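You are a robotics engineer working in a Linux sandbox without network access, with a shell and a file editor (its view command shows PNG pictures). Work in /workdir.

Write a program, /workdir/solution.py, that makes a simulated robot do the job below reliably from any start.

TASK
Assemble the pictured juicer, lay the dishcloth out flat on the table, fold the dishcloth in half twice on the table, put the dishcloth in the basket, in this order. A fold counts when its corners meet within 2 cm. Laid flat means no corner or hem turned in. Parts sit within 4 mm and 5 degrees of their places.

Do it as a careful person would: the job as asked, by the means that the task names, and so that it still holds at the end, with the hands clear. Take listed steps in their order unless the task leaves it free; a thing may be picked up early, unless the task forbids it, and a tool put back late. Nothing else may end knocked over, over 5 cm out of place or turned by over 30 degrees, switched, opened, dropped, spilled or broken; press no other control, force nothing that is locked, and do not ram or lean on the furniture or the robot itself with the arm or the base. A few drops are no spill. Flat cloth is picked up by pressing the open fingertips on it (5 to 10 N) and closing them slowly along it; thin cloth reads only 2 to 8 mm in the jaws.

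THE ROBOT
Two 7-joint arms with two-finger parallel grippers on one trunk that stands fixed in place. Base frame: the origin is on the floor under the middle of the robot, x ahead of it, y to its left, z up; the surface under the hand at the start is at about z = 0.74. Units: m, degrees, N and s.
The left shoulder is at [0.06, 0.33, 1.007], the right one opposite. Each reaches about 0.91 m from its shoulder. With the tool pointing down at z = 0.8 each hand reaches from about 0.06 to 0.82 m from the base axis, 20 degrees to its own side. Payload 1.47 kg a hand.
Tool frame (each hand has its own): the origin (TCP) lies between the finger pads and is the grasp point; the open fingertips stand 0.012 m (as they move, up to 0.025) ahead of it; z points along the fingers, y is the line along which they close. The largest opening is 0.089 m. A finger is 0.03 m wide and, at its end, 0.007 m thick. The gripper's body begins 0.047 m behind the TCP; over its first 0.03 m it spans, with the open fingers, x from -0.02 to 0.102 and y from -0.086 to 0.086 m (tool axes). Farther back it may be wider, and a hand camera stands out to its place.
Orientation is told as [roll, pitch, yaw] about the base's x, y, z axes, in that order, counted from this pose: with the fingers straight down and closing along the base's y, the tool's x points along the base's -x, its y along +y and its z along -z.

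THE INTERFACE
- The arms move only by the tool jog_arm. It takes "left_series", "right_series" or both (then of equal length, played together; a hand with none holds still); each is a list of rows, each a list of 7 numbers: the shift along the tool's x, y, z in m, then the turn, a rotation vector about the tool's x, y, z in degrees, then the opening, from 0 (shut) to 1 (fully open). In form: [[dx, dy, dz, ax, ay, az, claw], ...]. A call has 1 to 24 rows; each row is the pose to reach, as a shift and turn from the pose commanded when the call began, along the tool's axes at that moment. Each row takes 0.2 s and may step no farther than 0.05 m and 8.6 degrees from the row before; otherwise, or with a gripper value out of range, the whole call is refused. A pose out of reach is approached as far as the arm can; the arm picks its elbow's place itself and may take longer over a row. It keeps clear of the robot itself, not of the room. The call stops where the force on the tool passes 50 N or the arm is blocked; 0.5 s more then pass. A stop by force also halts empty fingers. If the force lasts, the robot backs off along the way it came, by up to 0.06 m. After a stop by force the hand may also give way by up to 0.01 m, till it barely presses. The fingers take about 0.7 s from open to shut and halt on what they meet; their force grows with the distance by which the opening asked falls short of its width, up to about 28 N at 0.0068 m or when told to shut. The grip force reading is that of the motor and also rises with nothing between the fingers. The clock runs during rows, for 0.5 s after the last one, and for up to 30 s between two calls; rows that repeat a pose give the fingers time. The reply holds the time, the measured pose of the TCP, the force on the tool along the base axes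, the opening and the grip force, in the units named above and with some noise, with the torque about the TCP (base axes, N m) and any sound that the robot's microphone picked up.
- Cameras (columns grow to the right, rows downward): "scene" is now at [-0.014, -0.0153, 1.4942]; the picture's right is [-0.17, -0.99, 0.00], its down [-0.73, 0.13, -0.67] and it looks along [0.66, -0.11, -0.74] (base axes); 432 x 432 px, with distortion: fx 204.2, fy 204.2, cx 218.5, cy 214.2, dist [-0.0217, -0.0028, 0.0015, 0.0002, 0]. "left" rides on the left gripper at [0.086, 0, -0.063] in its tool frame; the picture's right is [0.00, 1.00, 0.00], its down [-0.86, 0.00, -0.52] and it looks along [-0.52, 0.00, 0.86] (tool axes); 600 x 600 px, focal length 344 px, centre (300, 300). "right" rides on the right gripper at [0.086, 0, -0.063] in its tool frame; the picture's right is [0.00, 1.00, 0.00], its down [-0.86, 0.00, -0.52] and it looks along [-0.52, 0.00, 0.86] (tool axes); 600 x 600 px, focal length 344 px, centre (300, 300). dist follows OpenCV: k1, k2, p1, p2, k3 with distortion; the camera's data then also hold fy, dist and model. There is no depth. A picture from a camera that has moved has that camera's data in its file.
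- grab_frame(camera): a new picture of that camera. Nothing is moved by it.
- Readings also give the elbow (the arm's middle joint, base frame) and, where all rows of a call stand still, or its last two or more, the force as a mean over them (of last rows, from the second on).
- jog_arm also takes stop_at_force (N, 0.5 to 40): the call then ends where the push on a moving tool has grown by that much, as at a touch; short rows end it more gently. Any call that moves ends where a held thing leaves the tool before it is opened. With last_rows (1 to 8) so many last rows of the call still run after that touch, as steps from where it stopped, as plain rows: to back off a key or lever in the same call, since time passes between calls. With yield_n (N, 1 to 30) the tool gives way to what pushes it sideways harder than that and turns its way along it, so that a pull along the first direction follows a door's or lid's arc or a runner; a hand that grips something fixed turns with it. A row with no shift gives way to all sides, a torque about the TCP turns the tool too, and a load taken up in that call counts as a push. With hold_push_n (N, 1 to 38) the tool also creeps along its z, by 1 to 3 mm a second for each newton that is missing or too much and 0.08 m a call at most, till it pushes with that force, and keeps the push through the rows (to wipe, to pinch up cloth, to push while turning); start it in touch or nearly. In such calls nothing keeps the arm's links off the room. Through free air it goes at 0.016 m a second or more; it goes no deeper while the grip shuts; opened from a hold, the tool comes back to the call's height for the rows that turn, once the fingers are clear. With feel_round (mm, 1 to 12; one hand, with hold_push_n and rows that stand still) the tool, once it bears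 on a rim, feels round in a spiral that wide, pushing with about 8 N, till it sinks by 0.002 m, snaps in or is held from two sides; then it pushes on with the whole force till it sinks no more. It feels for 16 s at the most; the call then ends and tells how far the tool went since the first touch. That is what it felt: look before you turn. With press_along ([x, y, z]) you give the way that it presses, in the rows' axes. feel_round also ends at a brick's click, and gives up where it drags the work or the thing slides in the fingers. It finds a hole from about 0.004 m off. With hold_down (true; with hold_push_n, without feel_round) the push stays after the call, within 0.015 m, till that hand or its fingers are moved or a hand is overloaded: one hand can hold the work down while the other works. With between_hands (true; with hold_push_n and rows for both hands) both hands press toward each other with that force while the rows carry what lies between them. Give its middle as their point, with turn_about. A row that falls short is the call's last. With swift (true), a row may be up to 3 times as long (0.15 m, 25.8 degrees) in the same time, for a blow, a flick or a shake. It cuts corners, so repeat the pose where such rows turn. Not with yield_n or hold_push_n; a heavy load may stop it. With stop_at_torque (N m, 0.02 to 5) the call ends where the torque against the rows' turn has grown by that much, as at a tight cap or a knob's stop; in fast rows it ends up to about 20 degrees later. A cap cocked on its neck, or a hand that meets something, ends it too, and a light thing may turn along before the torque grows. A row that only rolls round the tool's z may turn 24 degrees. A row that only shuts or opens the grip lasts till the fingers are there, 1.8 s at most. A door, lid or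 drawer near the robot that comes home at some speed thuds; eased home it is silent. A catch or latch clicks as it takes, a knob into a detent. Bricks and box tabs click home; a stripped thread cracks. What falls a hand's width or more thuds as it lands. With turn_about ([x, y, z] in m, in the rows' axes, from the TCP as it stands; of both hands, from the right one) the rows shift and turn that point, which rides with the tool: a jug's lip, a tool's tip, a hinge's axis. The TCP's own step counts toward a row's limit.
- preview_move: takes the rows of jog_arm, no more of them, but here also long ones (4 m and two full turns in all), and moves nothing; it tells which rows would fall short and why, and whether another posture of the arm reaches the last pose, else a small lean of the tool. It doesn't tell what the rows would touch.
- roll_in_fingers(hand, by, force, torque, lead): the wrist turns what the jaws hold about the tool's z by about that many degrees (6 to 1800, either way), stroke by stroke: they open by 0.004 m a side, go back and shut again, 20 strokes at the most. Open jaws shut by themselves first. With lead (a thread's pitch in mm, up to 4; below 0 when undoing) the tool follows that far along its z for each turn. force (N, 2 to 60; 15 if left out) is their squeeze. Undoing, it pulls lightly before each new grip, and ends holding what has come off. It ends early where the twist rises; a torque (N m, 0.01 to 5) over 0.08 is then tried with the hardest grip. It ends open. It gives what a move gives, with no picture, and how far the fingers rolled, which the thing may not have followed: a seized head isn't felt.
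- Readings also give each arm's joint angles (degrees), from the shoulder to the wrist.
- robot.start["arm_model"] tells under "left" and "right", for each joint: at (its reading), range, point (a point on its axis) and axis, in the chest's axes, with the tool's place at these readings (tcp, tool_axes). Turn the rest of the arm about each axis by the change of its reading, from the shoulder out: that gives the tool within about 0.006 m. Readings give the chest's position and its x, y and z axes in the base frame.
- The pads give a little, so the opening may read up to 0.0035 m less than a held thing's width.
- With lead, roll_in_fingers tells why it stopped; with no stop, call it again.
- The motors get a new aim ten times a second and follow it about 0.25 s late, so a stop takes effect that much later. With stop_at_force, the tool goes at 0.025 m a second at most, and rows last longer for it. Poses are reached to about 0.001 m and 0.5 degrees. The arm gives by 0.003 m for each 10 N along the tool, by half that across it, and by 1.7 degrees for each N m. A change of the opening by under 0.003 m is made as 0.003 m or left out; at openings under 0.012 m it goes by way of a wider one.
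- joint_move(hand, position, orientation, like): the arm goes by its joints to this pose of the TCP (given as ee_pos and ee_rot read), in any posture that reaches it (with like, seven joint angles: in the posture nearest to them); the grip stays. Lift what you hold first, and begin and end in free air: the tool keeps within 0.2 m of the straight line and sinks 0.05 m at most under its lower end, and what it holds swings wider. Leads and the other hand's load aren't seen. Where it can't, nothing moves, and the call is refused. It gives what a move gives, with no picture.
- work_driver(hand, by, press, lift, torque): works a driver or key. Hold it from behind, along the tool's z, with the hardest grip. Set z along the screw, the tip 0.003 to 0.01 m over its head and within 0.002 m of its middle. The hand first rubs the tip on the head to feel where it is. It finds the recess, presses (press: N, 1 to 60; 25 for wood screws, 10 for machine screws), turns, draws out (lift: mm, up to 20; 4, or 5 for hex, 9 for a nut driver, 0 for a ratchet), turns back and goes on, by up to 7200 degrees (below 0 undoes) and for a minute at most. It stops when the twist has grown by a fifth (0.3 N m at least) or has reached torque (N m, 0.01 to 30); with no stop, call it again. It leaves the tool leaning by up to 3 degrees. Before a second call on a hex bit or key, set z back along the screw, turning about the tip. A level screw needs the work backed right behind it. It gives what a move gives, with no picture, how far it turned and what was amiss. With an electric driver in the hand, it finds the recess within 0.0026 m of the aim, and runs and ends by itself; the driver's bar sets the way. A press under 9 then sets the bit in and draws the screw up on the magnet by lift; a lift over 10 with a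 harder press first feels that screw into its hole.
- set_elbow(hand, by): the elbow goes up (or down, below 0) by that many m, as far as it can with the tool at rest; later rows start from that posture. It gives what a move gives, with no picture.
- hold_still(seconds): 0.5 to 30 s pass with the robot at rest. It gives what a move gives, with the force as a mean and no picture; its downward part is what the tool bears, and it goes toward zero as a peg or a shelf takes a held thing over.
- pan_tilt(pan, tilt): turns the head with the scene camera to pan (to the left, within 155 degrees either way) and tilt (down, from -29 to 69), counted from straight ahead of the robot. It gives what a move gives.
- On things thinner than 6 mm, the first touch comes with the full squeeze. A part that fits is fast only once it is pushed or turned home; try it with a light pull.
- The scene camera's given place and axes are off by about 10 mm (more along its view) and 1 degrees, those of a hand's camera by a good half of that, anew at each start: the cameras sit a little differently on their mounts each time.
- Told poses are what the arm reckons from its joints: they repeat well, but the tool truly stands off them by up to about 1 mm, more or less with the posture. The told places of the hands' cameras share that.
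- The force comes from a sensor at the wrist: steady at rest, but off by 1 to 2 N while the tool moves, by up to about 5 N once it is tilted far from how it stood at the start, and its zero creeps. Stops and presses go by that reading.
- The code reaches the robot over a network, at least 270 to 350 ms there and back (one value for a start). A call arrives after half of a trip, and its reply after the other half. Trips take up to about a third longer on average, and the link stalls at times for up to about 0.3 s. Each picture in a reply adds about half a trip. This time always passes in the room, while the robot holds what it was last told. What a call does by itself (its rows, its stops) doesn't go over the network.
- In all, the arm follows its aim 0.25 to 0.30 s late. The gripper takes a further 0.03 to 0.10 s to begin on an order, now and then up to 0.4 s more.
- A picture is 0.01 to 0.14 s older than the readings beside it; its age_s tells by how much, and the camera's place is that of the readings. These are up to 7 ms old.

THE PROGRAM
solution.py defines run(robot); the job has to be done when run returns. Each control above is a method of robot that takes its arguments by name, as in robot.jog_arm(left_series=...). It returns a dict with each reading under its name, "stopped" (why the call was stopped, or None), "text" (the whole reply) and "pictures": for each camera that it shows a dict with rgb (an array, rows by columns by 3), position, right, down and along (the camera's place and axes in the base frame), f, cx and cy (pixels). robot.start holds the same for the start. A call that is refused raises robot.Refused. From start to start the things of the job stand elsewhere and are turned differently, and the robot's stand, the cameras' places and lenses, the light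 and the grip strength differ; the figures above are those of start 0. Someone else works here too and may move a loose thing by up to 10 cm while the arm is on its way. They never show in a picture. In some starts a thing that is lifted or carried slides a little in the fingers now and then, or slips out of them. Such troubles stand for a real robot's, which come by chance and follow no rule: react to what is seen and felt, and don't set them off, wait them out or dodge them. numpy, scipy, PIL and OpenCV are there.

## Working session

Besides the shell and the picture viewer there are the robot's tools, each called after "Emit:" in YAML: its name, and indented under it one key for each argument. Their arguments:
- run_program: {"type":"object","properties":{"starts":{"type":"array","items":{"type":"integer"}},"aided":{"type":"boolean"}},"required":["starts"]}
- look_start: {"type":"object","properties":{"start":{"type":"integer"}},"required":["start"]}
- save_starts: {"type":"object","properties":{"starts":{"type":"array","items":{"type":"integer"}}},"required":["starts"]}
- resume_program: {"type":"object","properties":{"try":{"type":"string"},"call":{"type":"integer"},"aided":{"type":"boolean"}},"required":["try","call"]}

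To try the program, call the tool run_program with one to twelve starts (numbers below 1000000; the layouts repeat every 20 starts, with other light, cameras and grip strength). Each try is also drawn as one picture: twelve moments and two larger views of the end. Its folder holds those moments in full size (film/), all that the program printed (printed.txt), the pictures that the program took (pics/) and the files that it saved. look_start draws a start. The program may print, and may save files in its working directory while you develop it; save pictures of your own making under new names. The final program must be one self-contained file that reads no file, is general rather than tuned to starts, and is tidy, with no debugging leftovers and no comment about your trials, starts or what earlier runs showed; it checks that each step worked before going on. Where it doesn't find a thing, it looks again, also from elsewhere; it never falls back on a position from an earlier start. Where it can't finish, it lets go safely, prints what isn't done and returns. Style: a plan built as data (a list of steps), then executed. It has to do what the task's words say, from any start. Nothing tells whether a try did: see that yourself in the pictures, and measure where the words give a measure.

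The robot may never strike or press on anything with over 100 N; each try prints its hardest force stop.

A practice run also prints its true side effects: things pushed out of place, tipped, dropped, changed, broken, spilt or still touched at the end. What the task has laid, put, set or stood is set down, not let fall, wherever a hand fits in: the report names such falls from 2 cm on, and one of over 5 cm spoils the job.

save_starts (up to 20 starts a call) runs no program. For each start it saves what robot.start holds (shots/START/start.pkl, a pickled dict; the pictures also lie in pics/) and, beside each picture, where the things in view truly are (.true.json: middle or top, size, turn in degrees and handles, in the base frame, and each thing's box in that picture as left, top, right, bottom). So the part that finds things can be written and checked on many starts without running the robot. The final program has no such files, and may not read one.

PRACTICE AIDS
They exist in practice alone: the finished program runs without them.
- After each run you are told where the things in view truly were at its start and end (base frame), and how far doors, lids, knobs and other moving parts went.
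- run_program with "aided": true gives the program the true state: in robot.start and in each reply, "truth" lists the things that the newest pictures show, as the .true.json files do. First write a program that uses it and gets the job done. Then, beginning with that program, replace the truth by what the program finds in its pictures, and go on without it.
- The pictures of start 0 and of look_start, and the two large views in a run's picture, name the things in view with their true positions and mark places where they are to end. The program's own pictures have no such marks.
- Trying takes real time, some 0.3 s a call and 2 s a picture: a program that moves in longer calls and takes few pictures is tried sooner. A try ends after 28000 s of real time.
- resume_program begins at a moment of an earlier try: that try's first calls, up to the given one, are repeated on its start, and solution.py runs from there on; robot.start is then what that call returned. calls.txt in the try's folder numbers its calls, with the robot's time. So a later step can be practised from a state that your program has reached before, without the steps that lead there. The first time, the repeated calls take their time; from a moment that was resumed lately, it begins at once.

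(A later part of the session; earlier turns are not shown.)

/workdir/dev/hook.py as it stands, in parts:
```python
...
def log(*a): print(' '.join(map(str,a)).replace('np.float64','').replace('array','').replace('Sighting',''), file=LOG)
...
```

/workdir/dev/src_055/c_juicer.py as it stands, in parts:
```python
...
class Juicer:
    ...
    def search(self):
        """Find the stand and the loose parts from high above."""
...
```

```bash
cd /workdir && cat > dev/sides.py <<'EOF'
import sys,re,glob,numpy as np
S=np.array([.06,-.33])
for run in sys.argv[1:]:
  for d in sorted(glob.glob(f'/workdir/runs/{int(run):03d}_start*')):
    L=open(d+'/log.txt').read().split('\n'); area=None
    for i,l in enumerate(L):
        if l.startswith('look') and 'area' in l: area=float(re.search(r'area ([\d.]+)',l)[1])/.1164
        if l.startswith('side'):
            v=[np.array(list(map(float,x.split()))) for x in re.findall(r'\[(.*?)\]',l)]
            a,b=v[0]-S,v[1]-S; u=b/np.linalg.norm(b); side=a@[-u[1],u[0]]
            ev=[];span=None
            for m in L[i+1:]:
                if 'would meet' in m: ev.append('meet')
                if m.startswith('SLIP'): ev.append(m[5:30])
                if m.startswith('stretched'): span=float(m.split()[1])
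                if m.startswith('look') and 'area' in m: a2=float(re.search(r'area ([\d.]+)',m)[1])/.1164; break
            dv=v[1]-v[0]
            print(run,d.split('start')[1].ljust(3),'merit',l.split()[1].ljust(5),'L',np.round(v[0],2),'R',np.round(v[1],2),f'dir {np.degrees(np.arctan2(dv[1],dv[0])):.0f} apart {np.linalg.norm(dv):.2f} r {np.linalg.norm(a):.2f} side {side:.2f} span {span and round(span,2)} area {area:.2f}->{a2:.2f}',*ev)
EOF
python3 dev/sides.py 48 55
```

```text
48 60  merit 0.559 L [ 0.33 -0.27] R [ 0.51 -0.4 ] dir -37 apart 0.22 r 0.28 side 0.10 span 0.23 area 0.41->0.90
48 60  merit 0.691 L [ 0.48 -0.18] R [ 0.51 -0.54] dir -86 apart 0.36 r 0.44 side 0.31 span None area 0.90->0.92 the left hand has not got
48 60  merit 0.573 L [ 0.22 -0.18] R [ 0.22 -0.56] dir -90 apart 0.38 r 0.22 side 0.21 span 0.35 area 0.92->0.99
48 60  merit 0.713 L [ 0.51 -0.16] R [ 0.49 -0.56] dir -93 apart 0.39 r 0.48 side 0.36 span 0.38 area 0.99->1.00 meet
48 60  merit 0.427 L [ 0.49 -0.22] R [ 0.49 -0.56] dir -89 apart 0.34 r 0.44 side 0.30 span 0.33 area 1.00->1.00 meet meet
48 60  merit 0.861 L [ 0.49 -0.14] R [ 0.49 -0.49] dir -89 apart 0.36 r 0.47 side 0.33 span 0.34 area 1.00->1.00 meet meet
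48 60  merit 0.432 L [ 0.49 -0.24] R [ 0.49 -0.58] dir -90 apart 0.34 r 0.44 side 0.29 span None area 1.00->1.00
48 61  merit 0.733 L [ 0.47 -0.1 ] R [ 0.68 -0.25] dir -37 apart 0.26 r 0.47 side 0.18 span 0.28 area 0.42->0.96
48 61  merit 1.759 L [ 0.64 -0.06] R [ 0.63 -0.44] dir -91 apart 0.38 r 0.64 side 0.38 span 0.37 area 0.96->1.00
48 62  merit 0.74  L [ 0.42 -0.1 ] R [ 0.62 -0.24] dir -33 apart 0.25 r 0.42 side 0.17 span 0.24 area 0.44->0.93
48 62  merit 1.695 L [ 0.61 -0.08] R [ 0.63 -0.44] dir -86 apart 0.36 r 0.60 side 0.35 span 0.35 area 0.93->0.91
48 62  merit 0.831 L [ 0.58 -0.09] R [ 0.57 -0.47] dir -91 apart 0.38 r 0.57 side 0.37 span 0.39 area 0.91->0.93
48 62  merit 1.549 L [0.5 0. ] R [ 0.61 -0.37] dir -75 apart 0.39 r 0.55 side 0.36 span 0.32 area 0.93->0.80
48 62  merit 0.814 L [ 0.52 -0.07] R [ 0.59 -0.41] dir -79 apart 0.35 r 0.53 side 0.33 span 0.34 area 0.80->1.00
48 62  merit 0.774 L [ 0.6  -0.06] R [ 0.6  -0.41] dir -90 apart 0.35 r 0.60 side 0.35 span 0.33 area 1.00->1.00
48 62  merit 0.789 L [ 0.59 -0.15] R [ 0.59 -0.49] dir -90 apart 0.34 r 0.56 side 0.32 span None area 1.00->1.00
48 63  merit 0.289 L [ 0.38 -0.17] R [ 0.6  -0.27] dir -24 apart 0.24 r 0.36 side 0.12 span 0.26 area 0.41->0.82
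48 63  merit 0.658 L [ 0.3  -0.15] R [ 0.6  -0.41] dir -42 apart 0.40 r 0.30 side 0.22 span 0.42 area 0.82->0.55
48 63  merit 0.202 L [ 0.3  -0.12] R [ 0.52 -0.42] dir -52 apart 0.37 r 0.31 side 0.24 span 0.36 area 0.55->0.44
48 63  merit 0.191 L [ 0.3  -0.15] R [ 0.29 -0.5 ] dir -91 apart 0.36 r 0.30 side 0.29 span 0.37 area 0.44->0.77
48 63  merit 0.376 L [ 0.55 -0.16] R [ 0.53 -0.51] dir -92 apart 0.34 r 0.52 side 0.33 span 0.35 area 0.77->0.97
48 63  merit 1.464 L [ 0.59 -0.18] R [ 0.54 -0.57] dir -98 apart 0.39 r 0.55 side 0.37 span 0.37 area 0.97->0.99
48 64  merit 0.363 L [ 0.33 -0.1 ] R [ 0.55 -0.16] dir -14 apart 0.23 r 0.35 side 0.13 span None area 0.41->0.47 the right hand has not go
48 64  merit 0.728 L [ 0.33 -0.1 ] R [ 0.58 -0.33] dir -42 apart 0.35 r 0.35 side 0.23 span 0.42 area 0.47->0.53 meet
48 64  merit 0.459 L [ 0.27 -0.03] R [ 0.48 -0.31] dir -53 apart 0.35 r 0.37 side 0.29 span 0.36 area 0.53->0.51 meet
48 64  merit 0.146 L [ 0.27 -0.06] R [ 0.53 -0.39] dir -53 apart 0.42 r 0.35 side 0.30 span 0.42 area 0.51->0.51 meet
48 64  merit 0.486 L [ 0.48 -0.14] R [ 0.44 -0.34] dir -102 apart 0.20 r 0.46 side 0.20 span 0.42 area 0.51->0.50 meet
48 64  merit 0.213 L [ 0.47 -0.18] R [ 0.28 -0.47] dir -122 apart 0.34 r 0.43 side 0.34 span 0.36 area 0.50->0.78
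48 64  merit 2.276 L [ 0.5  -0.05] R [ 0.47 -0.44] dir -94 apart 0.39 r 0.52 side 0.39 span None area 0.78->0.78
48 65  merit 0.638 L [ 0.36 -0.19] R [ 0.51 -0.38] dir -51 apart 0.25 r 0.33 side 0.17 span 0.25 area 0.44->0.97
48 65  merit 1.798 L [ 0.5  -0.12] R [ 0.52 -0.49] dir -87 apart 0.38 r 0.49 side 0.35 span 0.37 area 0.97->1.00 meet
48 66  merit 0.595 L [ 0.4 -0.3] R [ 0.61 -0.42] dir -31 apart 0.25 r 0.34 side 0.09 span 0.25 area 0.43->0.88
48 66  merit 1.172 L [ 0.57 -0.18] R [ 0.58 -0.53] dir -89 apart 0.35 r 0.54 side 0.32 span 0.31 area 0.88->0.18 a hand is held up with th meet
48 66  merit 0.332 L [ 0.48 -0.22] R [ 0.5  -0.57] dir -88 apart 0.35 r 0.44 side 0.30 span 0.36 area 0.39->0.58
48 66  merit 0.345 L [ 0.31 -0.13] R [ 0.56 -0.45] dir -51 apart 0.40 r 0.32 side 0.25 span 0.41 area 0.58->0.75
48 66  merit 1.742 L [ 0.43 -0.1 ] R [ 0.57 -0.47] dir -69 apart 0.40 r 0.43 side 0.32 span 0.33 area 0.75->0.98
48 69  merit 0.398 L [ 0.33 -0.01] R [ 0.51 -0.17] dir -42 apart 0.24 r 0.42 side 0.21 span 0.26 area 0.41->0.95
48 69  merit 1.037 L [ 0.49 -0.05] R [ 0.5  -0.44] dir -89 apart 0.39 r 0.52 side 0.38 span 0.37 area 0.95->0.99
48 73  merit 0.624 L [0.35 0.04] R [ 0.57 -0.08] dir -29 apart 0.24 r 0.47 side 0.20 span 0.26 area 0.45->0.97
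48 73  merit 1.633 L [ 0.54 -0.03] R [ 0.57 -0.41] dir -87 apart 0.38 r 0.57 side 0.37 span 0.37 area 0.97->1.00 meet
48 74  merit 0.698 L [ 0.44 -0.28] R [ 0.62 -0.45] dir -44 apart 0.24 r 0.38 side 0.13 span 0.26 area 0.42->0.95
48 74  merit 1.307 L [ 0.59 -0.15] R [ 0.57 -0.53] dir -92 apart 0.38 r 0.56 side 0.36 span 0.34 area 0.95->0.98
48 74  merit 0.988 L [ 0.57 -0.12] R [ 0.59 -0.52] dir -87 apart 0.39 r 0.55 side 0.36 span 0.38 area 0.98->0.98
48 76  merit 0.369 L [ 0.46 -0.12] R [ 0.67 -0.26] dir -35 apart 0.25 r 0.46 side 0.16 span 0.27 area 0.40->0.94
48 76  merit 1.579 L [ 0.64 -0.06] R [ 0.64 -0.44] dir -90 apart 0.38 r 0.64 side 0.37 span 0.36 area 0.94->0.85
48 76  merit 1.134 L [ 0.61 -0.02] R [ 0.65 -0.42] dir -85 apart 0.40 r 0.63 side 0.39 span 0.38 area 0.85->0.99
48 79  merit 0.2   L [ 0.36 -0.2 ] R [ 0.57 -0.27] dir -19 apart 0.22 r 0.33 side 0.10 span 0.24 area 0.43->0.90
48 79  merit 0.831 L [ 0.54 -0.06] R [ 0.58 -0.4 ] dir -84 apart 0.35 r 0.55 side 0.34 span 0.36 area 0.90->1.00 meet
55 81  merit 0.715 L [ 0.47 -0.09] R [ 0.68 -0.25] dir -36 apart 0.26 r 0.47 side 0.18 span 0.28 area 0.42->0.92
55 82  merit 0.761 L [ 0.42 -0.1 ] R [ 0.62 -0.24] dir -33 apart 0.24 r 0.42 side 0.17 span 0.25 area 0.44->0.94
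55 88  merit 0.719 L [ 0.3  -0.09] R [ 0.52 -0.24] dir -35 apart 0.27 r 0.34 side 0.19 span 0.28 area 0.46->0.40 meet
55 88  merit 0.382 L [ 0.46 -0.31] R [ 0.48 -0.49] dir -83 apart 0.18 r 0.40 side 0.16 span 0.15 area 0.40->0.52 meet meet
55 88  merit 0.364 L [ 0.28 -0.03] R [ 0.18 -0.3 ] dir -109 apart 0.28 r 0.37 side 0.24 span None area 0.52->0.49 the left hand has not got
55 88  merit 0.329 L [ 0.42 -0.09] R [ 0.45 -0.33] dir -83 apart 0.24 r 0.43 side 0.24 span 0.23 area 0.49->0.95
55 88  merit 0.204 L [ 0.4  -0.17] R [ 0.37 -0.47] dir -96 apart 0.30 r 0.37 side 0.28 span None area 0.34->0.95
55 89  merit 0.336 L [ 0.34 -0.01] R [ 0.22 -0.18] dir -124 apart 0.21 r 0.42 side 0.05 span None area 0.41->0.41 the right hand cannot rea
55 89  merit 0.377 L [ 0.34 -0.01] R [ 0.51 -0.17] dir -42 apart 0.24 r 0.42 side 0.21 span 0.29 area 0.41->0.35 meet
55 89  merit 0.487 L [ 0.18 -0.33] R [ 0.47 -0.31] dir 3 apart 0.29 r 0.12 side -0.00 span None area 0.35->0.36 meet meet meet the left hand is held up 
55 89  merit 0.236 L [ 0.18 -0.32] R [ 0.47 -0.32] dir 1 apart 0.28 r 0.13 side 0.01 span None area 0.36->0.36 meet meet meet meet the left hand is held up  meet
55 89  merit 0.175 L [ 0.2  -0.32] R [ 0.19 -0.48] dir -93 apart 0.16 r 0.14 side 0.11 span 0.13 area 0.36->0.27 meet a hand is held up with th meet meet
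55 89  merit 0.064 L [ 0.41 -0.19] R [ 0.32 -0.48] dir -108 apart 0.30 r 0.38 side 0.30 span 0.39 area 0.27->0.12 meet meet
55 89  merit 0.042 L [ 0.42 -0.29] R [ 0.57 -0.39] dir -32 apart 0.17 r 0.36 side 0.08 span None area 0.24->0.25 the left hand has not got
55 89  merit 0.02  L [ 0.43 -0.35] R [ 0.56 -0.24] dir 40 apart 0.17 r 0.37 side -0.08 span None area 0.25->0.25
55 91  merit 0.681 L [ 0.27 -0.26] R [ 0.51 -0.31] dir -11 apart 0.24 r 0.22 side 0.06 span 0.24 area 0.38->0.88
55 91  merit 0.577 L [ 0.14 -0.38] R [ 0.41 -0.51] dir -25 apart 0.30 r 0.09 side -0.01 span None area 0.69->0.66 meet meet meet the left hand is held up 
55 91  merit 0.463 L [ 0.43 -0.13] R [ 0.42 -0.49] dir -91 apart 0.37 r 0.42 side 0.34 span 0.36 area 0.66->0.98
55 93  merit 0.663 L [0.35 0.04] R [ 0.57 -0.08] dir -29 apart 0.24 r 0.47 side 0.20 span 0.26 area 0.45->0.92
55 94  merit 0.747 L [ 0.44 -0.28] R [ 0.62 -0.45] dir -44 apart 0.25 r 0.38 side 0.13 span 0.26 area 0.42->0.86
55 95  merit 0.567 L [ 0.44 -0.12] R [ 0.63 -0.25] dir -35 apart 0.23 r 0.44 side 0.15 span 0.33 area 0.37->0.61 meet
55 95  merit 0.395 L [ 0.32 -0.08] R [ 0.61 -0.23] dir -27 apart 0.32 r 0.36 side 0.19 span 0.34 area 0.61->0.70 meet
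55 95  merit 0.468 L [ 0.5  -0.08] R [ 0.54 -0.39] dir -82 apart 0.31 r 0.51 side 0.30 span 0.29 area 0.70->0.61
55 95  merit 0.531 L [ 0.58 -0.06] R [ 0.57 -0.28] dir -94 apart 0.22 r 0.59 side 0.22 span 0.26 area 0.61->0.92
55 95  merit 0.553 L [ 0.34 -0.04] R [ 0.35 -0.44] dir -89 apart 0.40 r 0.40 side 0.37 span 0.38 area 0.49->0.48
55 95  merit 0.261 L [ 0.5  -0.18] R [ 0.45 -0.43] dir -102 apart 0.26 r 0.46 side 0.26 span 0.37 area 0.48->0.53 meet
55 95  merit 0.394 L [ 0.3  -0.05] R [ 0.51 -0.11] dir -16 apart 0.22 r 0.37 side 0.15 span None area 0.53->0.53
55 96  merit 0.313 L [ 0.46 -0.12] R [ 0.67 -0.26] dir -35 apart 0.25 r 0.46 side 0.16 span 0.27 area 0.40->0.54
55 96  merit 0.421 L [ 0.31 -0.05] R [ 0.5  -0.36] dir -57 apart 0.36 r 0.37 side 0.29 span 0.36 area 0.54->0.96
55 99  merit 0.255 L [ 0.36 -0.2 ] R [ 0.3  -0.41] dir -107 apart 0.21 r 0.32 side 0.21 span 0.28 area 0.43->0.60
55 99  merit 0.313 L [ 0.23 -0.27] R [ 0.54 -0.25] dir 3 apart 0.31 r 0.18 side 0.03 span 0.31 area 0.60->0.32 meet
55 99  merit 0.296 L [ 0.29 -0.32] R [ 0.44 -0.46] dir -42 apart 0.20 r 0.23 side 0.08 span 0.18 area 0.32->0.71
55 99  merit 0.758 L [ 0.23 -0.03] R [ 0.23 -0.41] dir -90 apart 0.38 r 0.35 side 0.35 span 0.36 area 0.71->0.60
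55 99  merit 0.636 L [ 0.44 -0.05] R [ 0.45 -0.43] dir -89 apart 0.38 r 0.48 side 0.36 span 0.37 area 0.60->0.99 meet
```

```bash
cd /workdir && cat dev/flat.py; python3 dev/flat.py 55 | cut -c1-200
```

```text
"""flat.py RUN: each look at a nearly flat cloth: measures against truth"""
import sys,re,glob,ast,numpy as np
def mm(v): return '/'.join(str(int(round(1000*x))) for x in v)
for d in sorted(glob.glob(f'/workdir/runs/{int(sys.argv[1]):03d}_start*'),key=lambda s:int(s.split('start')[1])):
    n=0; out=[]; step=''
    for l in open(d+'/log.txt'):
        m=re.match(r'  #(\d+)',l)
        if m: n=int(m[1])
        if l.startswith('STEP'):
            step=l
            if 'once' in l and out: out[-1]+=' ACCEPT'
        if 'flat' not in step: continue
        if l.startswith('look'):
            m=re.search(r"\('CLOTH', (\[\[.*?\]\]), ([\d.]+), ([\d.]+)\)",l); c=np.array(ast.literal_eval(m[1])); ok=float(m[2])>=.985
            if ok:
                mid=c.mean(0); o=[int(np.argmax((c-mid)[:,:2]@w)) for w in ((-1,1),(-1,-1),(1,-1),(1,1))]; c=c[o]
                out.append(f"{d.split('start')[1]}@{n} {m[2]} top {mm([float(m[3])-.741])} up {mm(c[:,2]-.741)} true {mm(np.linalg.norm(c-np.roll(c,-1,0),axis=1)-[.397,.295,.397,.295])}")
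        elif not out or not ok: continue
        elif l.startswith('frame'): v=[float(x) for x in re.findall(r'-?\d+\.\d*',l)]; out[-1]+=f" frame {mm(np.array(v[:4])-[.396,.294,.396,.294])} cut {mm(v[4:])}"
        elif l.startswith('rect'): v=[float(x) for x in re.findall(r'-?\d+\.\d*',l)]; out[-1]+=f" rect {mm(v[:4])} d {mm(v[4:6])} q {v[6:]}"
        elif l.startswith('iron'): out[-1]+=' iron'
    print(*out,sep='\n')
81@239 1.0 top 9 up 0/2/5/0 true -6/2/-18/-15 frame -6/1/1/1 cut 4/1/1/16 iron
81@249 1.0 top 9 up 0/2/5/0 true -3/1/-15/-12 rect -4/2/-14/3 d -16/3 q [0.8, 0.86, 0.9, 0.24]
81@281 1.0 top 14 up 10/0/0/0 true -12/-12/-2/-4 frame -14/-5/2/10 cut 4/1/6/2 rect -6/-11/-3/7 d -6/15 q [0.69, 0.28, 0.83, 0.89]
81@313 0.99 top 15 up 1/0/0/6 true -6/-3/-47/-43 frame 5/-1/-30/6 cut 13/2/6/19 rect -8/-2/-58/6 d -39/2 q [0.81, 0.79, 0.73, 0.2]
81@384 1.0 top 16 up 15/0/0/0 true -8/2/-35/-22 frame -2/3/-7/-1 cut 3/2/5/21 iron
81@394 1.0 top 15 up 15/0/0/0 true -5/1/-18/-16 rect -2/1/-19/5 d -17/3 q [0.79, 0.78, 0.85, 0.24]
81@426 1.0 top 15 up 15/3/0/0 true -14/2/-4/-10 frame -2/1/-4/4 cut 8/2/2/3 iron
81@436 1.0 top 12 up 12/3/0/0 true -6/2/-4/-2 rect -5/0/-6/4 d -2/1 q [0.81, 0.87, 0.87, 0.84] ACCEPT
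82@243 1.0 top 12 up 5/2/0/11 true -10/1/-6/-1 frame -4/3/0/3 cut 4/3/4/2 rect -8/3/-3/-1 d -4/2 q [0.79, 0.74, 0.84, 0.79] ACCEPT


88@434 0.99 top 27 up 4/6/16/27 true -7/-1/-46/-6 frame -2/6/-1/-2 cut 3/2/13/18 iron iron
88@448 1.0 top 12 up 4/7/12/11 true -4/2/-7/1 rect -1/3/-1/3 d -2/3 q [0.93, 0.8, 0.81, 0.8] ACCEPT

91@324 1.0 top 6 up 3/2/0/2 true -6/-1/-2/2 frame -5/-1/-3/0 cut 0/2/2/1 rect -6/-2/0/3 d -4/4 q [0.89, 0.77, 0.74, 0.79] ACCEPT
93@249 0.99 top 12 up 12/2/0/0 true -16/2/-19/-25 frame -11/1/-1/0 cut 5/1/3/18 rect -12/2/-21/-3 d -17/3 q [0.73, 0.82, 0.89, 0.18]
93@281 1.0 top 10 up 10/0/0/0 true -11/1/-8/-2 frame -4/-5/-2/7 cut 4/3/1/8 iron
93@291 1.0 top 10 up 10/0/0/0 true -11/1/-1/0 rect -6/0/-2/1 d -9/2 q [0.67, 0.81, 0.84, 0.88] ACCEPT
94@240 0.99 top 12 up 1/2/1/10 true -15/1/-2/-5 frame -11/3/-1/-2 cut 1/2/4/4 rect -16/2/0/-1 d -6/7 q [0.66, 0.71, 0.91, 0.82]
94@272 1.0 top 11 up 5/0/2/5 true -4/0/-7/-1 frame 0/2/-5/2 cut 0/4/2/2 rect -2/0/-8/3 d -4/1 q [0.67, 0.88, 0.77, 0.84] ACCEPT
95@345 1.0 top 13 up 10/3/3/11 true -8/4/-4/-4 frame -3/3/0/0 cut 2/1/2/4 rect -6/3/0/-4 d -4/2 q [0.67, 0.84, 0.91, 0.7] ACCEPT
96@323 1.0 top 23 up 9/0/3/23 true -7/-1/-28/-12 frame -3/0/-3/3 cut 1/4/2/19 iron
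96@333 1.0 top 16 up 8/0/3/16 true -5/-2/-6/0 rect -2/1/-2/4 d -3/2 q [0.71, 0.62, 0.87, 0.74] ACCEPT
99@369 1.0 top 9 up 0/0/0/1 true -8/-3/-4/0 frame -6/0/-2/-1 cut 2/5/5/4 rect -16/1/-6/0 d -8/4 q [0.92, 0.52, 0.82, 0.8]
99@435 1.0 top 12 up 0/4/0/10 true -8/-3/-14/0 frame -3/2/-5/1 cut 4/8/5/4 iron
99@440 1.0 top 12 up 0/4/0/10 true -8/-3/-14/0 rect -15/2/-15/-1 d -9/3 q [0.84, 0.43, 0.82, 0.82]
```

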